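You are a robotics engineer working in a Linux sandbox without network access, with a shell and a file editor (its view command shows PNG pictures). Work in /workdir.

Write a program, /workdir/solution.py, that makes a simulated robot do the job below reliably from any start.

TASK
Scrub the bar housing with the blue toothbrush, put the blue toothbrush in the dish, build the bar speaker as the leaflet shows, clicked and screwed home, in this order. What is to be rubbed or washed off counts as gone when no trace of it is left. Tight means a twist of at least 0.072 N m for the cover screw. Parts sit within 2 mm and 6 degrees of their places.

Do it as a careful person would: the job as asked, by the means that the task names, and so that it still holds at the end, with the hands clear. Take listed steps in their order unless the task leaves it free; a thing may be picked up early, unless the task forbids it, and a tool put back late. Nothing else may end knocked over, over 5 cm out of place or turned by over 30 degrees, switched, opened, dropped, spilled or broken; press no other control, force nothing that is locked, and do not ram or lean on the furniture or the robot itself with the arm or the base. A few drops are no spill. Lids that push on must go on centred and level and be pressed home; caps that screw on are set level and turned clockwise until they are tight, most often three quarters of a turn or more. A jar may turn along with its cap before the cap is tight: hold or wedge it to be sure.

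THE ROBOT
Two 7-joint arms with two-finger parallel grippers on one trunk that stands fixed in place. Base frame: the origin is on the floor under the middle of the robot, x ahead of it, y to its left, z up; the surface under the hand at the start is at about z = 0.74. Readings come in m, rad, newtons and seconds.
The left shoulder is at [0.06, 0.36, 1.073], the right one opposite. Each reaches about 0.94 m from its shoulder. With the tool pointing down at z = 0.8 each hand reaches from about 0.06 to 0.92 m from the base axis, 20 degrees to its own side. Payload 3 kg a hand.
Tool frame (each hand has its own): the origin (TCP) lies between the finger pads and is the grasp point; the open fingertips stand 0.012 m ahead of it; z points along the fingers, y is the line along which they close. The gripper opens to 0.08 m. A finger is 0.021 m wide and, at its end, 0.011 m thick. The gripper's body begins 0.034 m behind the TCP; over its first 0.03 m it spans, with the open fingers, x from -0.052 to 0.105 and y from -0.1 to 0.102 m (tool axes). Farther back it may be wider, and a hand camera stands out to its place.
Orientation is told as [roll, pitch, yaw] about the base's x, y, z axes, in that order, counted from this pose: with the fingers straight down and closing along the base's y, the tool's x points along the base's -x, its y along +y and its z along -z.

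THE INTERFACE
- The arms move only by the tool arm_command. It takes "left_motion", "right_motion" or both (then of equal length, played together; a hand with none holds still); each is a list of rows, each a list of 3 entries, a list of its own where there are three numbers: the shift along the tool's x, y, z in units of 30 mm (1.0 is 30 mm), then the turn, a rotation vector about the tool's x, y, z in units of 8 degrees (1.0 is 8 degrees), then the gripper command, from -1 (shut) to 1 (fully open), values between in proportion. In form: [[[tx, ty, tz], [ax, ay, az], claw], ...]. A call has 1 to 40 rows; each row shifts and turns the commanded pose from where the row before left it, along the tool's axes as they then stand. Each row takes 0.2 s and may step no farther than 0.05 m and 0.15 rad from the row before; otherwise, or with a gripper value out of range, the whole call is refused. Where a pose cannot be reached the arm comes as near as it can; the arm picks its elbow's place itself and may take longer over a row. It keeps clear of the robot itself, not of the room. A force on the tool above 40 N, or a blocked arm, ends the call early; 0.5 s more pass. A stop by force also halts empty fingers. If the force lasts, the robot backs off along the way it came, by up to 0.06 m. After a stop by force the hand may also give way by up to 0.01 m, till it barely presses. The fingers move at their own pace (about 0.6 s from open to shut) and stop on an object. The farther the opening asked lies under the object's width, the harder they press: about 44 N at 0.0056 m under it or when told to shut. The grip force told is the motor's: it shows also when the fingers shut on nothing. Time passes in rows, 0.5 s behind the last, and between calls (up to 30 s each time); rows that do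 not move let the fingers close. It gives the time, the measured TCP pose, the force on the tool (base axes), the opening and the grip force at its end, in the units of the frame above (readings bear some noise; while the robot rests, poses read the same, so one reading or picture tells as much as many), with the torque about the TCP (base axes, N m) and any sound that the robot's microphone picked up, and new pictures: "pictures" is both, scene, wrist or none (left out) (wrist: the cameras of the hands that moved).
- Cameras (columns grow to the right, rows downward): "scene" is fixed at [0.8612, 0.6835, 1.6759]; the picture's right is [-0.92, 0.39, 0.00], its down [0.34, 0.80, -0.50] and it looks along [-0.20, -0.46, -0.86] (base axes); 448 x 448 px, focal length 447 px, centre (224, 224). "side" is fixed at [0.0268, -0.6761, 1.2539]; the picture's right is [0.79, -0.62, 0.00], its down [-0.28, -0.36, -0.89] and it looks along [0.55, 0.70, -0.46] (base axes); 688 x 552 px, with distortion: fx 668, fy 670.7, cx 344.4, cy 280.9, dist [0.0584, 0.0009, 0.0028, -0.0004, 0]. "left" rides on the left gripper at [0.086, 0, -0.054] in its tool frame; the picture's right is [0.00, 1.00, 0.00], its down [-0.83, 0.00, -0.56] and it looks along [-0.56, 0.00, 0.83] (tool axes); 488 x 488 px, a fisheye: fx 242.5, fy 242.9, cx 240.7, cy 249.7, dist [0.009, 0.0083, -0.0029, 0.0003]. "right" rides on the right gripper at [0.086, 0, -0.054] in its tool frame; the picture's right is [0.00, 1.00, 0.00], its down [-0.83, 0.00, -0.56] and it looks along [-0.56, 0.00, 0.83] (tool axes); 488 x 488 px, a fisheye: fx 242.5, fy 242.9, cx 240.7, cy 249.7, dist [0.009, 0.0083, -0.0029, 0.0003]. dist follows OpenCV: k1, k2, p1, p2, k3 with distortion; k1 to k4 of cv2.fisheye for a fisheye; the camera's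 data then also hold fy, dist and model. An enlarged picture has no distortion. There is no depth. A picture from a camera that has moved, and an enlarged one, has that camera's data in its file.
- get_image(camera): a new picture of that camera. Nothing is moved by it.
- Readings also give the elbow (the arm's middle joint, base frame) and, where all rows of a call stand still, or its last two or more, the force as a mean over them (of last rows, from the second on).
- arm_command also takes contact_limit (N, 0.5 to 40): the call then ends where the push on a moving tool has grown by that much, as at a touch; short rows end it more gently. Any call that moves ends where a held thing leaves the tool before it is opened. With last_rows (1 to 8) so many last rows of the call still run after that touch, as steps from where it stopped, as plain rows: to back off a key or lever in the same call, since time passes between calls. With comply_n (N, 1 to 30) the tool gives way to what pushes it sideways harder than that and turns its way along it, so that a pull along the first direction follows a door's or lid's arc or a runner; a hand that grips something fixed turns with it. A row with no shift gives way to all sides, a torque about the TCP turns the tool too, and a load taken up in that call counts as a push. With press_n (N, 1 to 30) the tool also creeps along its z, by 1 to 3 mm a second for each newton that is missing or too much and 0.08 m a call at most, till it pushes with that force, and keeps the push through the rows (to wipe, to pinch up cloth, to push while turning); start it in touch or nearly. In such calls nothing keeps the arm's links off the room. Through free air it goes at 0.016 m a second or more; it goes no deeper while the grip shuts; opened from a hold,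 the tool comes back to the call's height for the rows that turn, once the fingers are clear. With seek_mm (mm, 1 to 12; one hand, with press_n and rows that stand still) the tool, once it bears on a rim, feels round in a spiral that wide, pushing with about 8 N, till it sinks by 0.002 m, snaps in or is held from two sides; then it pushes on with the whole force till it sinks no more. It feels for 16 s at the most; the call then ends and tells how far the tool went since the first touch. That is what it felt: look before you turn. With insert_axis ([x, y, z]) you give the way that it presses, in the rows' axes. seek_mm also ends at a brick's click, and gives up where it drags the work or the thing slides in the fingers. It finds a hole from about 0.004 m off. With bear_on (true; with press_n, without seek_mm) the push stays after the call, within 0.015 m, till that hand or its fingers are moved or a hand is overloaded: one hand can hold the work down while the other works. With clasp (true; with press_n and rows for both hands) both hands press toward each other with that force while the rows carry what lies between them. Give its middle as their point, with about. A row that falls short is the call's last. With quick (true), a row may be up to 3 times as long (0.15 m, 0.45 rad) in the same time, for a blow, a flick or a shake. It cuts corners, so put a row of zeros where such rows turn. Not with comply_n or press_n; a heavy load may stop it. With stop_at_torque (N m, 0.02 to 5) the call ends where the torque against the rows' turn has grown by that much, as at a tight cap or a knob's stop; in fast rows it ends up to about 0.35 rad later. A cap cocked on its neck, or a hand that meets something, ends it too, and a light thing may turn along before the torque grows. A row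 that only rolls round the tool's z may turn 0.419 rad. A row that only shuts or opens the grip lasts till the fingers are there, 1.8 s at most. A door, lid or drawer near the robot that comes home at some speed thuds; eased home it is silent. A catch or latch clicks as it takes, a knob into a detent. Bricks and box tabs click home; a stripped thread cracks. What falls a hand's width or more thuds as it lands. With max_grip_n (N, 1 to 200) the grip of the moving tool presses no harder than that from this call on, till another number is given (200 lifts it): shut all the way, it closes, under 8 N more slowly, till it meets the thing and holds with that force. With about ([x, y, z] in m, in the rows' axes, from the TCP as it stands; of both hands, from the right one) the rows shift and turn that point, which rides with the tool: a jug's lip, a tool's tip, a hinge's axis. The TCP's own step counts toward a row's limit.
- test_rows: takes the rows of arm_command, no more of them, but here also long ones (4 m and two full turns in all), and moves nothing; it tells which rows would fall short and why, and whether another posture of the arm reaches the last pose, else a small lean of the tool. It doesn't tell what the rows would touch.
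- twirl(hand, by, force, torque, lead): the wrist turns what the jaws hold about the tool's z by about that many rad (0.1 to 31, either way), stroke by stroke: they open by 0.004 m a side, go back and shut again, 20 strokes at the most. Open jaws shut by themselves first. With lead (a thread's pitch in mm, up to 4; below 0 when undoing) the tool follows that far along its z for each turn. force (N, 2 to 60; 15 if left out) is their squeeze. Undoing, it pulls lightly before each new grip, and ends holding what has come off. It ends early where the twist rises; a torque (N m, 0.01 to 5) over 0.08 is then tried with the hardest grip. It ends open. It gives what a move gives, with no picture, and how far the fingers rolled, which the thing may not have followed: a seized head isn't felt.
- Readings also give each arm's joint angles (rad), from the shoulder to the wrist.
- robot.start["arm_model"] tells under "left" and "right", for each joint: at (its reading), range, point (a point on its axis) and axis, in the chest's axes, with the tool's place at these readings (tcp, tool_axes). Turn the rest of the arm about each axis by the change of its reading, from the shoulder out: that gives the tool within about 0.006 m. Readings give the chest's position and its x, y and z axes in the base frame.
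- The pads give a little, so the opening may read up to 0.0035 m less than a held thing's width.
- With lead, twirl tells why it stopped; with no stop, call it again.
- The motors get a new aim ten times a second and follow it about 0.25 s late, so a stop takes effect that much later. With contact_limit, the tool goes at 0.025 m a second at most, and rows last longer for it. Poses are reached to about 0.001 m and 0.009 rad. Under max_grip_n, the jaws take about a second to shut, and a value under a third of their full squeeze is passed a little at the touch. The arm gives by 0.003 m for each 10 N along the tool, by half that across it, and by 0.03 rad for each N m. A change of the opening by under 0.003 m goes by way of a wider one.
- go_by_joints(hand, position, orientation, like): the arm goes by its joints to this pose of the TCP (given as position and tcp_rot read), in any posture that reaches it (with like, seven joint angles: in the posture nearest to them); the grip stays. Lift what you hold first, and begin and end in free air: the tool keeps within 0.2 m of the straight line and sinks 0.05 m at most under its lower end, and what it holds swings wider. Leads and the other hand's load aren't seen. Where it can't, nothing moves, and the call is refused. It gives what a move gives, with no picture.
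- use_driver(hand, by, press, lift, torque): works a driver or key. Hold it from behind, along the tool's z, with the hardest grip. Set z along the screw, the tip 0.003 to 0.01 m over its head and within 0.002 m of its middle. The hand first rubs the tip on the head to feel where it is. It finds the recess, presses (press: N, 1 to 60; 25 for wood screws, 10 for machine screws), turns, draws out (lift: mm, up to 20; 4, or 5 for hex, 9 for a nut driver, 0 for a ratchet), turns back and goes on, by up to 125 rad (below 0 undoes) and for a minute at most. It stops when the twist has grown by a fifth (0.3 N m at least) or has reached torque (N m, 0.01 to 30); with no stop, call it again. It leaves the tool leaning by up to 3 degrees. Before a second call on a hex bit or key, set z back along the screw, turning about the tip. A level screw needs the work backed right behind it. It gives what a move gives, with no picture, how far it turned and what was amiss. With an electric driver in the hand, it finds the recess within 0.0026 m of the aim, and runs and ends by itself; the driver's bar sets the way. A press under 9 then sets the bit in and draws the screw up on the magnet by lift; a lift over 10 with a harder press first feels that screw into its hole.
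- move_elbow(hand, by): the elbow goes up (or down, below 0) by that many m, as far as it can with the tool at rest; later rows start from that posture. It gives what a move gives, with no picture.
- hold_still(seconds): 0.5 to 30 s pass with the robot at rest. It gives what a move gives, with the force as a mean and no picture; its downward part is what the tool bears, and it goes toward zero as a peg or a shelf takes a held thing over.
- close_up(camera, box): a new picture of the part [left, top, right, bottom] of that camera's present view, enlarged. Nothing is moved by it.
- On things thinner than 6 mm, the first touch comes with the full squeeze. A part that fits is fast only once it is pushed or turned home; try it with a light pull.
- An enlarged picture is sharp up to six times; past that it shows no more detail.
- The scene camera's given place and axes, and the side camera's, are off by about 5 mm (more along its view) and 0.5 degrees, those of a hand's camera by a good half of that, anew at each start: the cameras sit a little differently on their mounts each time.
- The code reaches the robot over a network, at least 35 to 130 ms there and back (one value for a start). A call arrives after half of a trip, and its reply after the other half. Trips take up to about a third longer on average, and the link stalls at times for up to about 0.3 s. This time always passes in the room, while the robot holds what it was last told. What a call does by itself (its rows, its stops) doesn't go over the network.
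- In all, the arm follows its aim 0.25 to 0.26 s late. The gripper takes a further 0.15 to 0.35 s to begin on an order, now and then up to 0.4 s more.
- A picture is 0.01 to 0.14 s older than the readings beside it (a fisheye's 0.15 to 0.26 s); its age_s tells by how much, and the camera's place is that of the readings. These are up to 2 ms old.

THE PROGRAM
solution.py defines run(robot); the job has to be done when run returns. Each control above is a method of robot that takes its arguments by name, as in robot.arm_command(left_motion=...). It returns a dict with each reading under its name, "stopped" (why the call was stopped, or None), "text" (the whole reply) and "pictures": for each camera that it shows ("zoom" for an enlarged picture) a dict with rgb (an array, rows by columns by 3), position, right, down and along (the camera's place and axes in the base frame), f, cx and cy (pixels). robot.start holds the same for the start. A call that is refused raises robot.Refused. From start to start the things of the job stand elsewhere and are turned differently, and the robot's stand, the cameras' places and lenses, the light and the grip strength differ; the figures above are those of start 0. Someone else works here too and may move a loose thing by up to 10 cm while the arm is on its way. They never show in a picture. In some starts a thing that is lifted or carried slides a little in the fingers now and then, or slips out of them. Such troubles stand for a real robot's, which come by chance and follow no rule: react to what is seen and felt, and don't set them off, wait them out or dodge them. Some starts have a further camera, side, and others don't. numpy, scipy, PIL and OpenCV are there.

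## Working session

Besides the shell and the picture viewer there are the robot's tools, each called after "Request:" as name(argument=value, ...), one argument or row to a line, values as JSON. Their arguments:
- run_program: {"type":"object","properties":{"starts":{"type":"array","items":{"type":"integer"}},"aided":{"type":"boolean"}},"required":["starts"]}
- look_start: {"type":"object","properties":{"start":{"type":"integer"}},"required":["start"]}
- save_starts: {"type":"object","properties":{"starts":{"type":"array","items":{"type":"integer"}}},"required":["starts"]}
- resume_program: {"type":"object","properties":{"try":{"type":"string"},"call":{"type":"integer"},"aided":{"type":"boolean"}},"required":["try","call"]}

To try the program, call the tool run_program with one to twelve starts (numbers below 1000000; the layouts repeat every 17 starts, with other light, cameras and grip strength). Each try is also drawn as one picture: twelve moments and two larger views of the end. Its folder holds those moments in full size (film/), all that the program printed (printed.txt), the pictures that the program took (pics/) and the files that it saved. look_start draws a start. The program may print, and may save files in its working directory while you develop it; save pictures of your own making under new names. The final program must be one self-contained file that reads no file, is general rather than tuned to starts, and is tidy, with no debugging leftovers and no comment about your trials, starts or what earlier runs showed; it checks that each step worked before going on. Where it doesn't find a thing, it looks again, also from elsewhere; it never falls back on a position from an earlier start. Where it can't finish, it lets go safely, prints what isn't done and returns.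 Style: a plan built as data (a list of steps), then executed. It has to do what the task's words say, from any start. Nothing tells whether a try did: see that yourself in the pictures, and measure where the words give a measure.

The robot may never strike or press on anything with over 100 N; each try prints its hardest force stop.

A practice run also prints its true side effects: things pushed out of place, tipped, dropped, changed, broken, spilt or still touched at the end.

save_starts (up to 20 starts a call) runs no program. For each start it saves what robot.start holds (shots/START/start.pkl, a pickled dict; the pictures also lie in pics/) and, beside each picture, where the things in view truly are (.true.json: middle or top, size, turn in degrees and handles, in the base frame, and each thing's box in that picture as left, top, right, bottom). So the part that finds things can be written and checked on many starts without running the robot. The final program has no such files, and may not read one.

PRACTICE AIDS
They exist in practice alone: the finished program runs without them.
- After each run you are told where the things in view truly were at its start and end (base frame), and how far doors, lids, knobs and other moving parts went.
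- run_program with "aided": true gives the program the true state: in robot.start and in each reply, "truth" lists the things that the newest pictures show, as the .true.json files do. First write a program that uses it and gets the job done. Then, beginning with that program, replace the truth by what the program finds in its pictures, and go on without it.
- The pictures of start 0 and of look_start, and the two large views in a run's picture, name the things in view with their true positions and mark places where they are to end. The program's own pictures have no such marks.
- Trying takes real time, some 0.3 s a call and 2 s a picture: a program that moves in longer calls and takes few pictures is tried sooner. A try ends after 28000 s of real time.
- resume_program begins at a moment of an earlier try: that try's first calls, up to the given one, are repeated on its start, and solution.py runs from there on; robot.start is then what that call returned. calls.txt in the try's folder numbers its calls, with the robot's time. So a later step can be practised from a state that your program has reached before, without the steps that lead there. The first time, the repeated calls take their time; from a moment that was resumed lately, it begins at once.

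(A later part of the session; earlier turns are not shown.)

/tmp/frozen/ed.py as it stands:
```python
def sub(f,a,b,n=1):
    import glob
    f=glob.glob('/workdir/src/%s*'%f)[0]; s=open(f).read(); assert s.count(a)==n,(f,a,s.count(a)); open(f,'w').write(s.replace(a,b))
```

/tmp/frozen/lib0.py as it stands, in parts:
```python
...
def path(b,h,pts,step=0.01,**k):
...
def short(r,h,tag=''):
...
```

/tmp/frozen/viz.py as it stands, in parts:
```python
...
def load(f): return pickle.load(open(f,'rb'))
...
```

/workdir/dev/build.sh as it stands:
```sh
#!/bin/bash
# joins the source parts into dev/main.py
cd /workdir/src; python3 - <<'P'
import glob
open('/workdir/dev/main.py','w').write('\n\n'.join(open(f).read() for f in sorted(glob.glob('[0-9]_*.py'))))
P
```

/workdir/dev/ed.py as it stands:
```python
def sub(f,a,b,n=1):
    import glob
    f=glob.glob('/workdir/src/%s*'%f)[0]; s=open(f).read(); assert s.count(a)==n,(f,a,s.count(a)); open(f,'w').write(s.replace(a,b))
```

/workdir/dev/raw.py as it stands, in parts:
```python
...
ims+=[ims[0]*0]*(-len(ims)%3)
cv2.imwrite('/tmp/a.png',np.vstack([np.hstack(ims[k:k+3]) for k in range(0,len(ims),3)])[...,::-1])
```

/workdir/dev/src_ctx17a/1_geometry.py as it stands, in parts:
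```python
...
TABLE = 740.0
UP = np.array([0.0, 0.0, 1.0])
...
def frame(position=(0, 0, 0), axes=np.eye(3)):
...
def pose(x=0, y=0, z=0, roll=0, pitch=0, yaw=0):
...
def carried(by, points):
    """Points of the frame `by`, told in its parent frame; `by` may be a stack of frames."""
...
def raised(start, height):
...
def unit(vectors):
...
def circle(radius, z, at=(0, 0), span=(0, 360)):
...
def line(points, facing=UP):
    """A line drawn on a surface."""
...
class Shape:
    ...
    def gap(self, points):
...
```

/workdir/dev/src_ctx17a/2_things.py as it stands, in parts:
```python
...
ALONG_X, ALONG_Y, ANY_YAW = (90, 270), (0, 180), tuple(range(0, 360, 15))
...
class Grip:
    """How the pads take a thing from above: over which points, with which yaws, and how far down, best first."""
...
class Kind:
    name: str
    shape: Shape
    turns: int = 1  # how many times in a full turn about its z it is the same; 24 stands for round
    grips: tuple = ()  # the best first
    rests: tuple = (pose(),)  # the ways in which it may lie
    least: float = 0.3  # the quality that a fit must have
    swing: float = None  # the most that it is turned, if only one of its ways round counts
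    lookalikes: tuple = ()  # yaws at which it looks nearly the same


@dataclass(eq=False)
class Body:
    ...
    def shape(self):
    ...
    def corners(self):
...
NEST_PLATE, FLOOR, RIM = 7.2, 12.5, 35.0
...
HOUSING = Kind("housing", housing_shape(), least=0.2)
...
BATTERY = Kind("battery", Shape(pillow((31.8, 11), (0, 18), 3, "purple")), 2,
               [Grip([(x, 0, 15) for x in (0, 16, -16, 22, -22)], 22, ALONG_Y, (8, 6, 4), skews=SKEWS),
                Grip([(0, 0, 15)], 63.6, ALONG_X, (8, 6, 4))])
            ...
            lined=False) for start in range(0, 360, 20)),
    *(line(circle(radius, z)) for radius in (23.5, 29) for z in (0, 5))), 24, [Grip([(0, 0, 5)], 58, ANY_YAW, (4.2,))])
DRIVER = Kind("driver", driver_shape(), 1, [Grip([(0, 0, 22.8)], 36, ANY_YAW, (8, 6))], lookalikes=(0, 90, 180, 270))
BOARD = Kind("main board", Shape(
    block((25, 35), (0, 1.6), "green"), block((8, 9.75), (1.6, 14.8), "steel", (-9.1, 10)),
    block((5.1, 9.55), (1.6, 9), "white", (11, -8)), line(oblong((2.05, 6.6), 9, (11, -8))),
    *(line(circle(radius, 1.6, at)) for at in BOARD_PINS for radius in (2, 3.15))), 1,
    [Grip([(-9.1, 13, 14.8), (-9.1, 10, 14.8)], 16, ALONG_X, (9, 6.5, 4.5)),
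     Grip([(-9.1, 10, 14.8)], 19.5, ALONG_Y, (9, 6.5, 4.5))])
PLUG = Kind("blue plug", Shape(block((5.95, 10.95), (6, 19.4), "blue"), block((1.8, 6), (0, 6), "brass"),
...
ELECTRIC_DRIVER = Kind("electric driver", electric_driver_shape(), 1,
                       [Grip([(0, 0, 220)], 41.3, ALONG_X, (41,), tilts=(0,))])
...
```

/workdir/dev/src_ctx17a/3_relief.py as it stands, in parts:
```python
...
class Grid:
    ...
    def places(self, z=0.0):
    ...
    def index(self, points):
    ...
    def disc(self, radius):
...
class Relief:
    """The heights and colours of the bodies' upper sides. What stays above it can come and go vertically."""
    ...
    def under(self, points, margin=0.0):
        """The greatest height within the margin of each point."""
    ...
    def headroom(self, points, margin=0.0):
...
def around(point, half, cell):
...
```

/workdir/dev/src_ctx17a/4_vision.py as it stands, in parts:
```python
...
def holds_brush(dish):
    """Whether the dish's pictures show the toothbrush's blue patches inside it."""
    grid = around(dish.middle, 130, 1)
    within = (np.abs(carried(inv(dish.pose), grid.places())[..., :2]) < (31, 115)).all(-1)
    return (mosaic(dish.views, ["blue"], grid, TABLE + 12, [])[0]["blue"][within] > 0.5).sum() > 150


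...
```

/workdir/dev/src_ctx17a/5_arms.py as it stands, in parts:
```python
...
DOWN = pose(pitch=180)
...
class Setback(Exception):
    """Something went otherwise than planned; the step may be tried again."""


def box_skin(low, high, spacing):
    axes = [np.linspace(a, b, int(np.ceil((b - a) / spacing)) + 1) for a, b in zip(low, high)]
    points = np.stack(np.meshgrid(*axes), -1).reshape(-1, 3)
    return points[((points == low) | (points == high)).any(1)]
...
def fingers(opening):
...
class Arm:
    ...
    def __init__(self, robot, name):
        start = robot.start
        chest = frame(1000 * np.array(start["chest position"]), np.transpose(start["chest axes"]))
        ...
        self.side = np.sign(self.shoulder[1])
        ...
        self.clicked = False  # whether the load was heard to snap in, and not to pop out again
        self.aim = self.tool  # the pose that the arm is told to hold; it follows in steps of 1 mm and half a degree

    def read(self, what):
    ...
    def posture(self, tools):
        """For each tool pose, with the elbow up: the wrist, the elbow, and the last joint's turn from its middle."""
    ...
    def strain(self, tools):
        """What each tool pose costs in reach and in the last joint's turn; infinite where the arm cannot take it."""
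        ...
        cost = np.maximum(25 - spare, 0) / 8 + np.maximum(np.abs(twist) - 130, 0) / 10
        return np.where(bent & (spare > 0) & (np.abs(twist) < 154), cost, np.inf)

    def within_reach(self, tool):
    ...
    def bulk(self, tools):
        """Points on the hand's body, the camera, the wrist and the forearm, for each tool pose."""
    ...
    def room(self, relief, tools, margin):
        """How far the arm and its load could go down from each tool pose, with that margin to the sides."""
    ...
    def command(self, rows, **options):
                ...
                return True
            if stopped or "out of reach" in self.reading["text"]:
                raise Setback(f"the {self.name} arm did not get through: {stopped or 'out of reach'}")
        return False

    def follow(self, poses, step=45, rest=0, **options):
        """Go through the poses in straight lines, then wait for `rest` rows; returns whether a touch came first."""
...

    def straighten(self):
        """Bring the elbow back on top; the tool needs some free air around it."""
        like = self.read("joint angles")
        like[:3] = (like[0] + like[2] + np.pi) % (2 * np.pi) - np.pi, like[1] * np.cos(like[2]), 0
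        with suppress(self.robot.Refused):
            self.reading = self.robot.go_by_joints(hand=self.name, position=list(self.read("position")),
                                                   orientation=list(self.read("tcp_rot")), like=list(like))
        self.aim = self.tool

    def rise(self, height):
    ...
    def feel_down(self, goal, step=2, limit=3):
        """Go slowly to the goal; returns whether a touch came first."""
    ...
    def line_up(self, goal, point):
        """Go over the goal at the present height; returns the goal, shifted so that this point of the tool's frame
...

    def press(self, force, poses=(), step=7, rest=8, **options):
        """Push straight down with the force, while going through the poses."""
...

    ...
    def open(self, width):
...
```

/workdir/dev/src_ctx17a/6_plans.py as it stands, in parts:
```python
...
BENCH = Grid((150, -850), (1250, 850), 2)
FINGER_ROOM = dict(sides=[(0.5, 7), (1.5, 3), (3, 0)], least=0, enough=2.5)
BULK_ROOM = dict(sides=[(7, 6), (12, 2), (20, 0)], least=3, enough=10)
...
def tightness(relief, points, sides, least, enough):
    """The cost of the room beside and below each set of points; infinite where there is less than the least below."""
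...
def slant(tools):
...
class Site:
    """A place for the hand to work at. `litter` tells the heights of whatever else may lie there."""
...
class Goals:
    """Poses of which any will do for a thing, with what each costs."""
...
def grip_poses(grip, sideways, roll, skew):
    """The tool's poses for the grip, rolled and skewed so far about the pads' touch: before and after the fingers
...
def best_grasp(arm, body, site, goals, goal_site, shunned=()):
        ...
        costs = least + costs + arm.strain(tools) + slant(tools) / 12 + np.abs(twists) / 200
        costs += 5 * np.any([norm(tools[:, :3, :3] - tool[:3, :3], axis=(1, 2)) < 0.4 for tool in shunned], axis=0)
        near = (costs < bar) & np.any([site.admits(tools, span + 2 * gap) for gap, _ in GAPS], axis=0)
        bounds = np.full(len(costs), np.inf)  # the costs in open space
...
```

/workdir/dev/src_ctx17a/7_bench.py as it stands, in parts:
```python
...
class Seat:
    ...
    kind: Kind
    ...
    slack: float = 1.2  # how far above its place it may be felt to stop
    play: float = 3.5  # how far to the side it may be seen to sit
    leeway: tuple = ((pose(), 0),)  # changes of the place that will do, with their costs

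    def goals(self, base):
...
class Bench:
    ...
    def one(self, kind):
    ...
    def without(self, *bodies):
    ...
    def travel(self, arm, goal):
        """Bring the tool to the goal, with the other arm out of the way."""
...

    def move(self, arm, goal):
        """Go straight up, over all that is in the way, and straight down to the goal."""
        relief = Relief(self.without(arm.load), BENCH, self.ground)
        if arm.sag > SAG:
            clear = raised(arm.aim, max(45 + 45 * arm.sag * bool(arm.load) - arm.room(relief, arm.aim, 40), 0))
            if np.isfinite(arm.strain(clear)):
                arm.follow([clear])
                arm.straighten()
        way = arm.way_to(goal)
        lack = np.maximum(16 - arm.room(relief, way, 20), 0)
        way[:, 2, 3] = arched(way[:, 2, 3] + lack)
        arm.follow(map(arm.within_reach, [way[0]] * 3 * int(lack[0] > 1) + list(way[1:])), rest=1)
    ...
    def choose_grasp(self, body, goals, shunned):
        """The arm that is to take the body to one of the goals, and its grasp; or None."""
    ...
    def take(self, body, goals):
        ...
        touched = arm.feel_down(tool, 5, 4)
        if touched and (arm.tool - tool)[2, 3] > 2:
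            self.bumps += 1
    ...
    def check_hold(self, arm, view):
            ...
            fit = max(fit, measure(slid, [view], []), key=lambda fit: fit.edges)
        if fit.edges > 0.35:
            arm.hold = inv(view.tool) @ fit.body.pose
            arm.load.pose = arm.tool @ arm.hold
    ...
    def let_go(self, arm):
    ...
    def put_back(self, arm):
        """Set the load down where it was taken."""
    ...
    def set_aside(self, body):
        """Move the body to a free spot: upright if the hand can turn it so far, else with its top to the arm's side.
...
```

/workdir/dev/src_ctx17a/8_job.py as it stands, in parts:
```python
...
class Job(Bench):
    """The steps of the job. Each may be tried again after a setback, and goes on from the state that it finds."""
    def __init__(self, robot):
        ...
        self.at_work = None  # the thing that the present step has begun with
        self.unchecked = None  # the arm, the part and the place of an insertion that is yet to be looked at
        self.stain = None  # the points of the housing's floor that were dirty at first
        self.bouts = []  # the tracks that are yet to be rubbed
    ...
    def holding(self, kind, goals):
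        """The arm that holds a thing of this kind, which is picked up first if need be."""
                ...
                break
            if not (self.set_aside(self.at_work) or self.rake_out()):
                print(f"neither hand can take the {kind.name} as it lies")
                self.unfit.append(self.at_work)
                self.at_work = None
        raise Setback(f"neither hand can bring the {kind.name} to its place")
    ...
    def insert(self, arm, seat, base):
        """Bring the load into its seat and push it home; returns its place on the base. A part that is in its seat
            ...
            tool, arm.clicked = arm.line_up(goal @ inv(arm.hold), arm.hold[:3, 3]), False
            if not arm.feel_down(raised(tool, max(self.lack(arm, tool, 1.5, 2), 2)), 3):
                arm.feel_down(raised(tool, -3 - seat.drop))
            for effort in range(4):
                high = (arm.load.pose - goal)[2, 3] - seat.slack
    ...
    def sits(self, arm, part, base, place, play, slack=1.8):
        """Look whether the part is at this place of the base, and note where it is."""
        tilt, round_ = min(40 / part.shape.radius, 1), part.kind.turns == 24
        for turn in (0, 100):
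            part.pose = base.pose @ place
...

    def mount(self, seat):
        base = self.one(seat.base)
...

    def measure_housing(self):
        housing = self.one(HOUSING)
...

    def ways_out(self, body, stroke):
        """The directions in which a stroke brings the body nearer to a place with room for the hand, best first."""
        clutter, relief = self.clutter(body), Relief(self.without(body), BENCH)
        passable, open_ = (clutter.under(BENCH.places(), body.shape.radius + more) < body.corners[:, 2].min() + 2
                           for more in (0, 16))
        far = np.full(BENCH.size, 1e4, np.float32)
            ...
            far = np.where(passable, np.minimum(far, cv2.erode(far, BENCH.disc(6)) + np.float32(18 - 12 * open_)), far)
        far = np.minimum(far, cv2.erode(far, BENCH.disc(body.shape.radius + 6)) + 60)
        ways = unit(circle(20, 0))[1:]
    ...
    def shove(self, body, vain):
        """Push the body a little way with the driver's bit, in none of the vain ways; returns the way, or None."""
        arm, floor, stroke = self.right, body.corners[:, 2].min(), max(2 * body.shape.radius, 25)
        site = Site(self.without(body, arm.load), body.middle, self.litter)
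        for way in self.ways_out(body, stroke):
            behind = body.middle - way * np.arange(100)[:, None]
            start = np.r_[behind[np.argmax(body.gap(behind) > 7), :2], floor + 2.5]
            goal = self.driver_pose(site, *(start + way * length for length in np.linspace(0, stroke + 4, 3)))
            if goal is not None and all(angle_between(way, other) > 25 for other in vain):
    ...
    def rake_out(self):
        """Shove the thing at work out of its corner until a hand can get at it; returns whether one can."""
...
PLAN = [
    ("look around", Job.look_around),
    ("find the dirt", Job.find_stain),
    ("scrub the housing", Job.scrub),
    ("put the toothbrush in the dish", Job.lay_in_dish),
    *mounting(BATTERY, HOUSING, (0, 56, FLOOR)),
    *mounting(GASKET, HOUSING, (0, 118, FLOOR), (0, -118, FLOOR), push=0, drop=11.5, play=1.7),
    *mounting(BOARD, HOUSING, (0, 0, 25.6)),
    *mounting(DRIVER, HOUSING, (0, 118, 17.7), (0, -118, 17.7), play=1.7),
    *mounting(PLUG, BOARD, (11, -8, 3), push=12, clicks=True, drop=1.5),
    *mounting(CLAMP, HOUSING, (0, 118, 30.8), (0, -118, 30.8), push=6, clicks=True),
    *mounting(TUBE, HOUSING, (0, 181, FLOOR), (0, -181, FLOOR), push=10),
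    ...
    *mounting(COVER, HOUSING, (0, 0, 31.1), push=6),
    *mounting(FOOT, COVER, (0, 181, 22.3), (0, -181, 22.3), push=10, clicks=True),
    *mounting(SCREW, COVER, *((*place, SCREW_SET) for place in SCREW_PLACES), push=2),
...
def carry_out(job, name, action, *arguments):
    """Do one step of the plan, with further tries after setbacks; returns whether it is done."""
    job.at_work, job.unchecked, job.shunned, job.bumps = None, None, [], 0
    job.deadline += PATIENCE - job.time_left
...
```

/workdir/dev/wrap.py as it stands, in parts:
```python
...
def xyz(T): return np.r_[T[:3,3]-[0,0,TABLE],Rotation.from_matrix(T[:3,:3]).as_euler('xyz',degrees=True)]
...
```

```bash
cd /workdir; python3 - <<'P'
import sys; sys.path.insert(0,'dev')
from ed import sub
sub('4', "[within] > 0.5).sum() > 150", "[within] > 0.5).sum() > 35")
# things
sub('2', "    lookalikes: tuple = ()  # yaws at which it looks nearly the same\n",
 "    lookalikes: tuple = ()  # yaws at which it looks nearly the same\n    doubt: float = 0  # how far a picture of it in the fingers may mislead\n")
sub('2', """    *(line(circle(radius, z)) for radius in (23.5, 29) for z in (0, 5))), 24, [Grip([(0, 0, 5)], 58, ANY_YAW, (4.2,))])""",
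"""    *(line(circle(radius, z)) for radius in (23.5, 29) for z in (0, 5))), 24,
    [Grip([(0, 0, 5)], 58, ANY_YAW, (4.2,))], doubt=2.5)""")
sub('2', """     Grip([(-9.1, 10, 14.8)], 19.5, ALONG_Y, (9, 6.5, 4.5))])""",
"""     Grip([(-9.1, 10, 14.8)], 19.5, ALONG_Y, (9, 6.5, 4.5)), Grip([(11, -8, 9)], 19.1, ALONG_Y, (6, 4.5))])""")
# arms
sub('5', '''    """Something went otherwise than planned; the step may be tried again."""
''', '''    """Something went otherwise than planned; the step may be tried again."""


class OutOfReach(Setback):
    """The arm, in its present posture, fell short of a pose."""
''')
sub('5', """        self.aim = self.tool  # the pose""", """        self.first_joints = self.read("joint angles")
        self.barred = []  # tool poses that the arm has proved unable to take
        self.aim = self.tool  # the pose""")
sub('5', """        return np.where(bent & (spare > 0) & (np.abs(twist) < 154), cost, np.inf)
""", """        cost += (along[..., 2] > -0.64) * np.maximum(330 - norm((wrist - self.shoulder)[..., :2], axis=-1), 0) / 12
        for barred in self.barred:
            cost += 40 * ((norm((tools - barred)[..., :3, 3], axis=-1) < 100) & (along @ barred[:3, 2] > 0.9))
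        return np.where(bent & (spare > 0) & (np.abs(twist) < 154), cost, np.inf)
""")
sub('5', """            if stopped or "out of reach" in self.reading["text"]:
                raise Setback(f"the {self.name} arm did not get through: {stopped or 'out of reach'}")
""", """            if stopped:
                raise Setback(f"the {self.name} arm did not get through: {stopped}")
            if "out of reach" in self.reading["text"]:
                raise OutOfReach(f"the {self.name} arm fell short of a pose")
""")
sub('5', '''    def straighten(self):
        """Bring the elbow back on top; the tool needs some free air around it."""
        like = self.read("joint angles")
        like[:3] = (like[0] + like[2] + np.pi) % (2 * np.pi) - np.pi, like[1] * np.cos(like[2]), 0
        with suppress(self.robot.Refused):
            self.reading = self.robot.go_by_joints(hand=self.name, position=list(self.read("position")),
                                                   orientation=list(self.read("tcp_rot")), like=list(like))
        self.aim = self.tool
''', '''    def go_by_joints(self, goal, like):
        """Go through free air to the goal, in the posture nearest to these joint angles; returns whether it could."""
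        turn = Rotation.from_matrix((goal @ DOWN)[:3, :3]).as_euler("xyz")
        try:
            self.reading = self.robot.go_by_joints(hand=self.name, position=list(goal[:3, 3] / 1000),
                                                   orientation=list(turn), like=list(like))
        except self.robot.Refused:
            return False
        self.aim = self.tool
        return True

    def straighten(self):
        """Bring the elbow back on top; the tool needs some free air around it."""
        like = self.read("joint angles")
        like[:3] = (like[0] + like[2] + np.pi) % (2 * np.pi) - np.pi, like[1] * np.cos(like[2]), 0
        self.go_by_joints(self.tool, like)

    def unwind(self):
        """Get out of a cramped posture: rise as far as it allows, then go by the joints to one like the first."""
        height = TABLE + 340 + (norm(self.hold[:3, 3]) if self.load else 0)
        with suppress(OutOfReach):
            self.follow([raised(self.aim, max(height - self.aim[2, 3], 0))])
        start = frame(np.r_[500, 250 * self.side, height]) @ DOWN
        return any(self.go_by_joints(goal, self.first_joints) for goal in (start, frame((0, 150 * self.side, 0)) @ start))
''')
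sub('5', '''    def press(self, force''', '''    def centre(self, goal):
        """Move sideways until the tool is measured to be over the goal."""
        for _ in range(3):
            if norm((goal - self.tool)[:2, 3]) > 1.2:
                self.aim = frame(np.r_[(self.tool - self.aim)[:2, 3], 0]) @ self.aim
                self.follow([raised(goal, self.aim[2, 3] - goal[2, 3])], rest=1)

    def press(self, force''')
# bench
sub('7', '''    def move(self, arm, goal):
        """Go straight up''', '''    def move(self, arm, goal):
        """Go to the goal; if the arm falls short, once more from a fresh posture."""
        for _ in range(2):
            with suppress(OutOfReach):
                return self.cross(arm, goal)
            arm.unwind()
        arm.barred.append(goal)
        raise Setback(f"the {arm.name} arm cannot take the pose that was planned")

    def cross(self, arm, goal):
        """Go straight up''')
sub('7', "lack = np.maximum(16 - arm.room(relief, way, 20), 0)", "lack = np.maximum(16 - arm.room(relief, way, 28), 0)")
sub('7', "if touched and (arm.tool - tool)[2, 3] > 2:", """bite = body.corners[:, 2].max() - carried(tool, (0, 0, 12))[2]
        if touched and (arm.tool - tool)[2, 3] > np.clip(0.35 * bite, 2, 3.5):""")
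sub('7', """        if fit.edges > 0.35:
            arm.hold =""", """        if fit.edges > 0.35 and norm(fit.body.corners - arm.load.corners, axis=1).max() > arm.load.kind.doubt:
            arm.hold =""")
sub('7', """    play: float = 3.5  # how far to the side it may be seen to sit
""", """    play: float = 3.5  # how far to the side it may be seen to sit
    remedy: object = None  # what the empty hand does if the part has stopped just short of it
""")
sub('6', """        costs += 5 * np.any([norm(tools[:, :3, :3] - tool[:3, :3], axis=(1, 2)) < 0.4 for tool in shunned], axis=0)
""", """        costs += 5 * np.any([norm((tools - tool) / (1, 1, 1, 100), axis=(1, 2)) < 0.4 for tool in shunned], axis=0)
""")
# job
sub('8', "        self.unchecked = None  # the arm, the part and the place of an insertion that is yet to be looked at\n",
 "        self.placed = None  # the arm, the part and the place of the present step's last insertion\n")
sub('8', """            if not (self.set_aside(self.at_work) or self.rake_out()):
""", """            if not (self.set_aside(self.at_work) or self.rake_out()):
                if self.placed and self.at_work is self.placed[1]:
                    break
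""")
sub('8', """2), 2)), 3):
                arm.feel_down(""", """2), 2)), 3):
                arm.centre(tool)
                arm.feel_down(""")
a=open('src/8_job.py').read()
i,j=a.index("    def mount(self, seat):"),a.index("    def measure_housing")
a=a[:i]+'''    def poke(self, arm, point):
        """Bring the shut fingertips, upright and closing across the housing, to the point; returns the tool's pose."""
        axes = self.one(HOUSING).pose[:3, :3]
        tool = min((frame(point + 12 * UP, axes) @ pose(yaw=yaw) @ DOWN for yaw in ALONG_X),
                   key=lambda tool: arm.strain(tool) + abs(arm.posture(tool)[2]) / 200)
        arm.open(0)
        self.travel(arm, raised(tool, 25))
        arm.feel_down(arm.line_up(tool, (0, 0, 12)), 3)
        return tool

    def push_home(self, arm, part):
        """Push on the part's top until it clicks."""
        self.poke(arm, np.r_[part.middle[:2], part.corners[:, 2].max() - 2])
        for force in (6, 12, 18):
            if not arm.clicked:
                arm.press(force)
        arm.rise(40)

    def draw_in(self, arm, ring):
        """Draw a ring that has lodged aslant toward its lower side, from within."""
        self.poke(arm, np.r_[ring.middle[:2], TABLE + FLOOR + 2.5])
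        middle = arm.aim
        arm.feel_down(frame(17 * unit(ring.pose[:3, 2] * (1, 1, 0))) @ middle, 2, 2)
        arm.follow([middle, raised(middle, 50)])

    def seated(self, seat, base):
        """Look whether the part that was last inserted is home, and help it if it has stopped just short."""
        arm, part, place = self.placed
        for last in (False, True):
            if part not in self.settled or norm((part.pose - base.pose @ place)[:3, 3]) > 15:
                return False
            seen = self.sits(arm, part, base, place, seat.play, 1.8 + seat.clicks)
            if arm.clicked if seat.clicks else seen:
                return True
            if last or arm.load or not (seat.remedy and part.views) or (seat.clicks and not seen):
                return False
            seat.remedy(self, arm, part)

    def mount(self, seat):
        base = self.one(seat.base)
        if not (self.placed and self.seated(seat, base)):
            arm = self.holding(seat.kind, seat.goals(base))
            try:
                self.placed = arm, arm.load, self.insert(arm, seat, base)
            except Setback:
                if arm.load:
                    self.put_back(arm)
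                raise
            self.let_go(arm)
            if not self.seated(seat, base):
                raise Setback(f"the {seat.kind.name} does not sit in its place")
        self.mounted.append(self.placed[1])

'''+a[j:]
open('src/8_job.py','w').write(a)
sub('8', "job.at_work, job.unchecked,", "job.at_work, job.placed,")
sub('8', """        tilt, round_ = min(40 / part.shape.radius, 1), part.kind.turns == 24
""", """        tilt, round_, part.views = min(40 / part.shape.radius, 1), part.kind.turns == 24, ()
""")
sub('8', "push=0, drop=11.5, play=1.7),", "push=0, drop=11.5, slack=-2, play=1.7,\n              remedy=Job.draw_in),")
sub('8', "push=12, clicks=True, drop=1.5)", "push=12, clicks=True, drop=1.5, remedy=Job.push_home)")
sub('8', "push=6, clicks=True)", "push=6, clicks=True, remedy=Job.push_home)")
sub('8', "push=10, clicks=True)", "push=10, clicks=True, remedy=Job.push_home)")
P
bash dev/build.sh; python3 dev/check.py; grep -n "def carried" -A8 src/1_geometry.py; grep -n "def unit" -A5 src/1_geometry.py
cat > /tmp/b.py <<'P'
import sys,glob,pickle,re; sys.path.insert(0,'/workdir/dev')
import wrap; from wrap import *
job=pickle.load(open('runs/069_start49/s07.pkl','rb'))[0]
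for a in (job.left,job.right):
    a.barred=[]; a.reading={a.name+'_position':[.5,.6*a.side,1.05],a.name+'_tcp_rot':[0,0,0],a.name+'_opening':.03}
b=[b for b in job.bodies if b.kind is BOARD][0]; print(xyz(b.pose))
b.pose=pose(703.4,-306.6,747.9,-1,-15.9,-174.9); print(xyz(b.pose))
t=time.time()
seat=PLAN[7][2]
for name,goals in [('direct',seat.goals(job.one(HOUSING))),('aside',Goals(np.array([frame((520,-450,740))@pose(yaw=y) for y in range(0,360,15)]),np.zeros(24)))]:
    c=job.choose_grasp(b,goals,[b.pose]); print(name,c and (c[0].name,xyz(raised(c[1].before@DOWN,TABLE)),xyz(b.pose@c[1].before@DOWN),c[1].cost,c[1].grip.width),time.time()-t)
print(job.ways_out(b,90), b.shape.radius)
P
OMP_NUM_THREADS=1 python3 /tmp/b.py
```

```text
long lines [1133]
37:def carried(by, points):
38-    """Points of the frame `by`, told in its parent frame; `by` may be a stack of frames."""
39-    by = np.asarray(by)
40-    moved = np.asarray(points) @ np.swapaxes(by[..., :3, :3], -1, -2)
41-    return moved + (by[:3, 3] if by.ndim == 2 else by[..., None, :3, 3])
42-
43-
44-def nudged(start, change):
45-    """A pose shifted by change[:3] and turned about its own origin by the rotation vector change[3:]."""
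62:def unit(vectors):
63-    return vectors / np.maximum(norm(vectors, axis=-1, keepdims=True), 1e-9)
64-
65-
66-def angle_between(a, b):
67-    return np.degrees(np.arccos(np.clip((unit(a) * unit(b)).sum(-1), -1, 1)))
[ 703.  -307.2    7.4   -0.9  -15.8 -175.2]
[ 703.4 -306.6    7.9   -1.   -15.9 -174.9]
direct None 1.2852752208709717
aside None 2.3205573558807373
[] 43.643556225404
```

```bash
cd /workdir; cat >> /tmp/b.py <<'P'
arm=job.right; site=Site(job.bodies,b.middle,job.litter)
print([(x.kind.name,x.middle.round()) for x in job.bodies if norm((x.middle-b.middle)[:2])<200])
for rank,grip in enumerate(BOARD.grips):
  for roll in (0,10,-10):
    bf,af,c=grip_poses(grip,False,roll,0); tools=b.pose@bf; st=arm.strain(tools); span=grip.width+5
    tips=carried(tools,fingers(span)); bulk=arm.bulk(tools)
    f=tightness(site.close,tips,**FINGER_ROOM); k=tightness(site.bench,bulk,**BULK_ROOM); lit=(site.litter.headroom(tips,2)<0)|(site.litter.headroom(bulk,6)<0)
    tot=c+st+f+k+8*lit+slant(tools)/12
    print(rank,roll,len(c),np.isfinite(st).sum(),np.isfinite(f).sum(),np.isfinite(k).sum(),np.isfinite(k+st).sum(),np.isfinite(tot).sum(),tot.min(),xyz(tools[tot.argmin()]@DOWN),lit[tot.argmin()])
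    ok=np.isfinite(k+st)
    if ok.any(): print('   bulk ok pitches',sorted(set(np.round([xyz(t@DOWN)[4] for t in tools[ok]]).tolist())), sorted(set(np.round([xyz(t@DOWN)[5] for t in tools[ok]],-1).tolist())))
P
OMP_NUM_THREADS=1 python3 /tmp/b.py; sed -n 1,53p src/3_relief.py
```

```text
[ 703.  -307.2    7.4   -0.9  -15.8 -175.2]
[ 703.4 -306.6    7.9   -1.   -15.9 -174.9]
direct None 1.12813138961792
aside None 2.0128164291381836
[] 43.643556225404
[('tool block', array([ 770., -365.,  775.])), ('electric driver', array([ 765., -323.,  856.])), ('hand driver', array([ 770., -407.,  841.])), ('main board', array([ 705., -307.,  755.])), ('screw', array([ 651., -490.,  749.]))]
0 0 780 726 0 0 0 0 inf [ 718.1 -318.7   22.3  -15.9    1.   -85.2] False
0 10 780 780 0 0 0 0 inf [ 719.3 -318.5   21.8  -25.9    1.   -85.2] False
0 -10 780 690 0 0 0 0 inf [ 716.8 -318.8   22.6   -5.9    1.   -85.2] False
1 0 390 225 100 3 3 0 inf [ 717.8 -315.7   22.4   -1.   -15.9 -174.9] False
   bulk ok pitches [-29.0] [0.0]
1 10 390 198 49 5 5 0 inf [ 717.9 -317.    22.2  -11.   -15.9 -174.9] False
   bulk ok pitches [-29.0] [0.0]
1 -10 390 243 49 2 2 0 inf [ 717.7 -314.4   22.3    9.   -15.9 -174.9] False
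   bulk ok pitches [-29.0] [0.0]
2 0 260 172 48 27 27 2 12.904216470934982 [ 695.  -299.6   29.2    1.1  -29.1    4.3] False
   bulk ok pitches [-35.0, -29.0, -22.0, -14.0] [0.0]
2 10 260 150 0 30 30 0 inf [ 696.4 -301.    25.3  -11.   -15.9 -174.9] False
   bulk ok pitches [-29.0, -22.0, -14.0] [0.0]
2 -10 260 180 0 24 24 0 inf [ 696.1 -297.9   25.4    9.   -15.9 -174.9] False
   bulk ok pitches [-29.0, -22.0, -14.0] [0.0]
# ---------------------------------------------------------------------------------------------------------------------
# The bench seen from above

class Grid:
    """Square cells over a level rectangle: rows run along x, columns along y."""

    def __init__(self, low, high, cell):
        self.low, self.cell = np.array(low[:2], float), cell
        self.size = tuple(np.ceil((np.array(high[:2]) - self.low) / cell).astype(int) + 1)

    def places(self, z=0.0):
        x, y = (np.indices(self.size) * self.cell) + self.low[:, None, None]
        return np.stack([x, y, np.broadcast_to(z, self.size)], -1)

    def index(self, points):
        cells = np.clip(np.rint((points[..., :2] - self.low) / self.cell), 0, np.subtract(self.size, 1)).astype(int)
        return cells[..., 0], cells[..., 1]

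    def disc(self, radius):
        steps = np.arange(-int(radius / self.cell), int(radius / self.cell) + 1) * self.cell
        return (np.hypot(*np.meshgrid(steps, steps)) <= radius + 0.2 * self.cell).astype(np.uint8)


class Relief:
    """The heights and colours of the bodies' upper sides. What stays above it can come and go vertically."""

    def __init__(self, bodies, grid, ground=TABLE):
        self.grid, self.widened = grid, {}
        self.heights, self.colours = np.full(grid.size, ground, np.float32), np.zeros(grid.size, "U6")
        places = grid.places()
        for body in bodies:
            for solid in body.shape.solids:
                rows, columns = grid.index(carried(body.pose, solid.corners))
                window = np.s_[rows.min():rows.max() + 1, columns.min():columns.max() + 1]
                planes = solid.planes @ inv(body.pose)
                steep = np.where(np.abs(planes[:, 2]) < 1e-4, 1e-4, planes[:, 2])
                levels = -(places[window][..., :2] @ planes[:, :2].T + planes[:, 3]) / steep
                top = levels[..., steep > 0].min(-1)
                higher = (top >= levels[..., steep < 0].max(-1)) & (top > self.heights[window])
                self.heights[window][higher], self.colours[window][higher] = top[higher], solid.colour or ""

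    def under(self, points, margin=0.0):
        """The greatest height within the margin of each point."""
        if margin not in self.widened:
            self.widened[margin] = cv2.dilate(self.heights, self.grid.disc(margin))
        return self.widened[margin][self.grid.index(points)]

    def headroom(self, points, margin=0.0):
        return (points[..., 2] - self.under(points, margin)).min(-1)


def around(point, half, cell):
    return Grid(np.subtract(point[:2], half), np.add(point[:2], half), cell)
```

```bash
cd /workdir; python3 - <<'P'
import sys; sys.path.insert(0,'dev')
from ed import sub
sub('2', ", Grip([(11, -8, 9)], 19.1, ALONG_Y, (6, 4.5))])", "])")
sub('5', """        start = frame(np.r_[500, 250 * self.side, height]) @ DOWN
        return any(self.go_by_joints(goal, self.first_joints) for goal in (start, frame((0, 150 * self.side, 0)) @ start))
""", """        for y in (250, 400):
            if self.go_by_joints(frame((500, y * self.side, height)) @ DOWN, self.first_joints):
                break
""")
sub('8', """    def ways_out(self, body, stroke):
        \"\"\"The directions in which a stroke brings the body nearer to a place with room for the hand, best first.\"\"\"
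        clutter, relief = self.clutter(body), Relief(self.without(body), BENCH)
        passable, open_ = (clutter.under(BENCH.places(), body.shape.radius + more) < body.corners[:, 2].min() + 2
""", """    def ways_out(self, body, radius, stroke):
        \"\"\"The directions in which a stroke brings the body nearer to a place with room for the hand, best first.\"\"\"
        clutter, relief = self.clutter(body), Relief(self.without(body), BENCH)
        passable, open_ = (clutter.under(BENCH.places(), radius + more) < body.corners[:, 2].min() + 2
""")
sub('8', "BENCH.disc(body.shape.radius + 6)) + 60)", "BENCH.disc(radius + 6)) + 60)")
sub('8', """        arm, floor, stroke = self.right, body.corners[:, 2].min(), max(2 * body.shape.radius, 25)
        site = Site(self.without(body, arm.load), body.middle, self.litter)
        for way in self.ways_out(body, stroke):
            behind = body.middle - way * np.arange(100)[:, None]
            start = np.r_[behind[np.argmax(body.gap(behind) > 7), :2], floor + 2.5]
""", """        arm, floor, radius = self.right, body.corners[:, 2].min(), min(body.shape.radius, 35)
        site, stroke = Site(self.without(body, arm.load), body.middle, self.litter), max(2 * radius, 25)
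        for way in self.ways_out(body, radius, stroke):
            behind = body.middle - way * np.arange(100)[:, None]
            gaps = np.min([body.gap(behind - low * UP) for low in (0, 4, 8)], axis=0)
            start = np.r_[behind[np.argmax(gaps > 7), :2], floor + 2.5]
""")
P
bash dev/build.sh; python3 dev/check.py
cat > /tmp/b.py <<'P'
import sys,glob,pickle,re; sys.path.insert(0,'/workdir/dev')
import wrap; from wrap import *
import matplotlib; matplotlib.use('Agg')
P
cat > /tmp/b.py <<'P'
import sys,glob,pickle,re; sys.path.insert(0,'/workdir/dev')
import wrap; from wrap import *
job=pickle.load(open('runs/069_start49/s08.pkl','rb'))[0]
for a in (job.left,job.right):
    a.barred=[]; a.reading={a.name+'_position':[.5,.6*a.side,1.05],a.name+'_tcp_rot':[0,0,0],a.name+'_opening':.042}
b=[b for b in job.bodies if b.kind is BOARD][0]; print(xyz(b.pose),BATTERY.shape.radius)
arm=job.right; drv=job.one(ELECTRIC_DRIVER)
g=job.choose_grasp(drv,Goals(drv.pose[None],np.zeros(1)),[])[1]
arm.load,arm.hold=drv,inv(g.after)
h=job.clutter(b).heights[BENCH.index(around((680,-330),250,1).places())]-TABLE
cv2.imwrite('/tmp/a.png',np.uint8(np.clip(h,0,60)*4))
class Stop(Exception): pass
def bb(goal,hh): print('bit',xyz(goal))
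job.bring_bit=bb
arm.feel_down=lambda *a,**k:0; arm.line_up=lambda g,p:g; arm.follow=lambda *a,**k:0
for k in range(3):
    print(job.ways_out(b,35,70))
    w=job.shove(b,[]); print(w)
    if w is None: break
    b.pose=frame((*b.pose[:2,3],TABLE))@pose(yaw=-175); print(xyz(b.pose))
    arm.load=None
    for name,goals in [('here',Goals(b.pose[None],np.zeros(1))),('direct',PLAN[7][2].goals(job.one(HOUSING)))]:
        c=job.choose_grasp(b,goals,[]); print(name,c and (c[0].name,xyz(b.pose@c[1].before@DOWN),c[1].cost,c[1].grip.width))
    arm.load=drv
P
OMP_NUM_THREADS=1 python3 /tmp/b.py
```

```text
long lines []
[ 703.4 -306.6    7.8   -1.   -16.  -175. ] 33.45863309929727
[]
None
```

View /tmp/a.png

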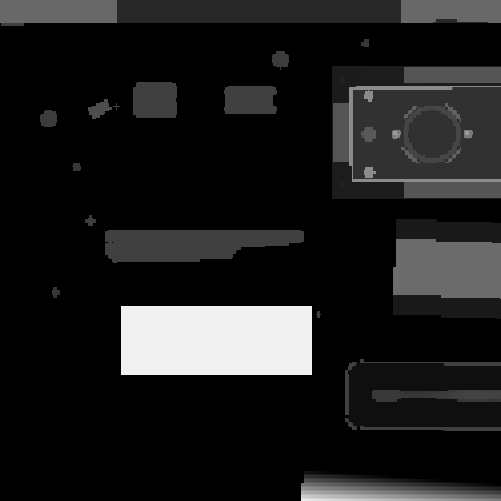

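```bash
cd /workdir; wc -l src/*.py; cat /tmp/b.py; grep -n "def ways_out" -A75 src/8_job.py
```

```text
   182 src/1_geometry.py
   218 src/2_things.py
    53 src/3_relief.py
   463 src/4_vision.py
   263 src/5_arms.py
   143 src/6_plans.py
   395 src/7_bench.py
   454 src/8_job.py
  2171 total
import sys,glob,pickle,re; sys.path.insert(0,'/workdir/dev')
import wrap; from wrap import *
job=pickle.load(open('runs/069_start49/s08.pkl','rb'))[0]
for a in (job.left,job.right):
    a.barred=[]; a.reading={a.name+'_position':[.5,.6*a.side,1.05],a.name+'_tcp_rot':[0,0,0],a.name+'_opening':.042}
b=[b for b in job.bodies if b.kind is BOARD][0]; print(xyz(b.pose),BATTERY.shape.radius)
arm=job.right; drv=job.one(ELECTRIC_DRIVER)
g=job.choose_grasp(drv,Goals(drv.pose[None],np.zeros(1)),[])[1]
arm.load,arm.hold=drv,inv(g.after)
h=job.clutter(b).heights[BENCH.index(around((680,-330),250,1).places())]-TABLE
cv2.imwrite('/tmp/a.png',np.uint8(np.clip(h,0,60)*4))
class Stop(Exception): pass
def bb(goal,hh): print('bit',xyz(goal))
job.bring_bit=bb
arm.feel_down=lambda *a,**k:0; arm.line_up=lambda g,p:g; arm.follow=lambda *a,**k:0
for k in range(3):
    print(job.ways_out(b,35,70))
    w=job.shove(b,[]); print(w)
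    if w is None: break
    b.pose=frame((*b.pose[:2,3],TABLE))@pose(yaw=-175); print(xyz(b.pose))
    arm.load=None
    for name,goals in [('here',Goals(b.pose[None],np.zeros(1))),('direct',PLAN[7][2].goals(job.one(HOUSING)))]:
        c=job.choose_grasp(b,goals,[]); print(name,c and (c[0].name,xyz(b.pose@c[1].before@DOWN),c[1].cost,c[1].grip.width))
    arm.load=drv
337:    def ways_out(self, body, radius, stroke):
338-        """The directions in which a stroke brings the body nearer to a place with room for the hand, best first."""
339-        clutter, relief = self.clutter(body), Relief(self.without(body), BENCH)
340-        passable, open_ = (clutter.under(BENCH.places(), radius + more) < body.corners[:, 2].min() + 2
341-                           for more in (0, 16))
342-        far = np.full(BENCH.size, 1e4, np.float32)
343-        for place in around(body.middle, 360, 30).places(TABLE + 20).reshape(-1, 3):
344-            tools = frame(place) @ HAND_TURNS
345-            if open_[BENCH.index(place)] and len(tools := tools[np.isfinite(self.right.strain(tools))]):
346-                roomy = relief.headroom(self.right.bulk(tools), 15) > 0
347-                far[BENCH.index(place)] = 40 * (len(HAND_TURNS) - roomy.sum())
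348-        for _ in range(90):
349-            far = np.where(passable, np.minimum(far, cv2.erode(far, BENCH.disc(6)) + np.float32(18 - 12 * open_)), far)
350-        far = np.minimum(far, cv2.erode(far, BENCH.disc(radius + 6)) + 60)
351-        ways = unit(circle(20, 0))[1:]
352-        paths = body.middle + ways[:, None] * np.linspace(0, stroke, 8)[:, None]
353-        core = (carried(body.pose, body.shape.skin[0][::20]) - body.middle) * (0.7, 0.7, 1)
354-        free = (relief.headroom(paths[..., None, :] + core) > -1.5).all(1)
355-        left = far[BENCH.index(paths[:, 3:])].mean(1)
356-        return [ways[k] for k in np.argsort(left) if free[k] and left[k] < min(far[BENCH.index(body.middle)], 1e3) + 5]
357-
358-    def shove(self, body, vain):
359-        """Push the body a little way with the driver's bit, in none of the vain ways; returns the way, or None."""
360-        arm, floor, radius = self.right, body.corners[:, 2].min(), min(body.shape.radius, 35)
361-        site, stroke = Site(self.without(body, arm.load), body.middle, self.litter), max(2 * radius, 25)
362-        for way in self.ways_out(body, radius, stroke):
363-            behind = body.middle - way * np.arange(100)[:, None]
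364-            gaps = np.min([body.gap(behind - low * UP) for low in (0, 4, 8)], axis=0)
365-            start = np.r_[behind[np.argmax(gaps > 7), :2], floor + 2.5]
366-            goal = self.driver_pose(site, *(start + way * length for length in np.linspace(0, stroke + 4, 3)))
367-            if goal is not None and all(angle_between(way, other) > 25 for other in vain):
368-                self.bring_bit(goal, 25)
369-                arm.feel_down(arm.line_up(goal @ inv(arm.hold), arm.hold[:3, 3]), 4)
370-                arm.feel_down(frame(way * (stroke + 4)) @ arm.aim, 4, 4)
371-                arm.follow([frame(-4 * way) @ arm.aim, frame(30 * UP - 4 * way) @ arm.aim])
372-                body.pose = frame(way * stroke) @ body.pose
373-                return way
374-
375-    def rake_out(self):
376-        """Shove the thing at work out of its corner until a hand can get at it; returns whether one can."""
377-        self.take_driver()
378-        vain = []
379-        for _ in range(30):
380-            tool, body, before = self.right.load, self.at_work, self.at_work.middle
381-            tool.pose = self.right.origin  # what counts is the room with the driver back in its block
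382-            choice = self.choose_grasp(body, Goals(body.pose[None], np.zeros(1)), [])
383-            roomy, self.bumps = choice and choice[1].cost < TIGHT and not self.bumps, 0
384-            if roomy or self.time_left < 0 or (way := self.shove(body, vain)) is None:
385-                break
386-            self.at_work = self.inspect(body, 45) or self.find(body.kind)
387-            vain = [*vain, way] if norm(self.at_work.middle - before) < 3 else []
388-        self.return_driver()
389-        return bool(choice)
390-
391-    def return_driver(self):
392-        if arm := self.arm_with(ELECTRIC_DRIVER):
393-            seat = Seat(ELECTRIC_DRIVER, TOOL_BLOCK, DRIVER_HOLE, slack=5, leeway=[(frame(axes=self.driver_axes), 0)])
394-            self.insert(arm, seat, self.one(TOOL_BLOCK))
395-            self.let_go(arm)
396-
397-    def hands_clear(self):
398-        for arm in (self.left, self.right):
399-            if arm.load:
400-                self.put_back(arm)
401-            self.park(arm)
402-
403-
404-def mounting(kind, base, *places, **how):
405-    return [(f"fit the {kind.name}", Job.mount, Seat(kind, base, place, **how)) for place in places]
406-
407-
408-PLAN = [
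409-    ("look around", Job.look_around),
410-    ("find the dirt", Job.find_stain),
411-    ("scrub the housing", Job.scrub),
412-    ("put the toothbrush in the dish", Job.lay_in_dish),
```

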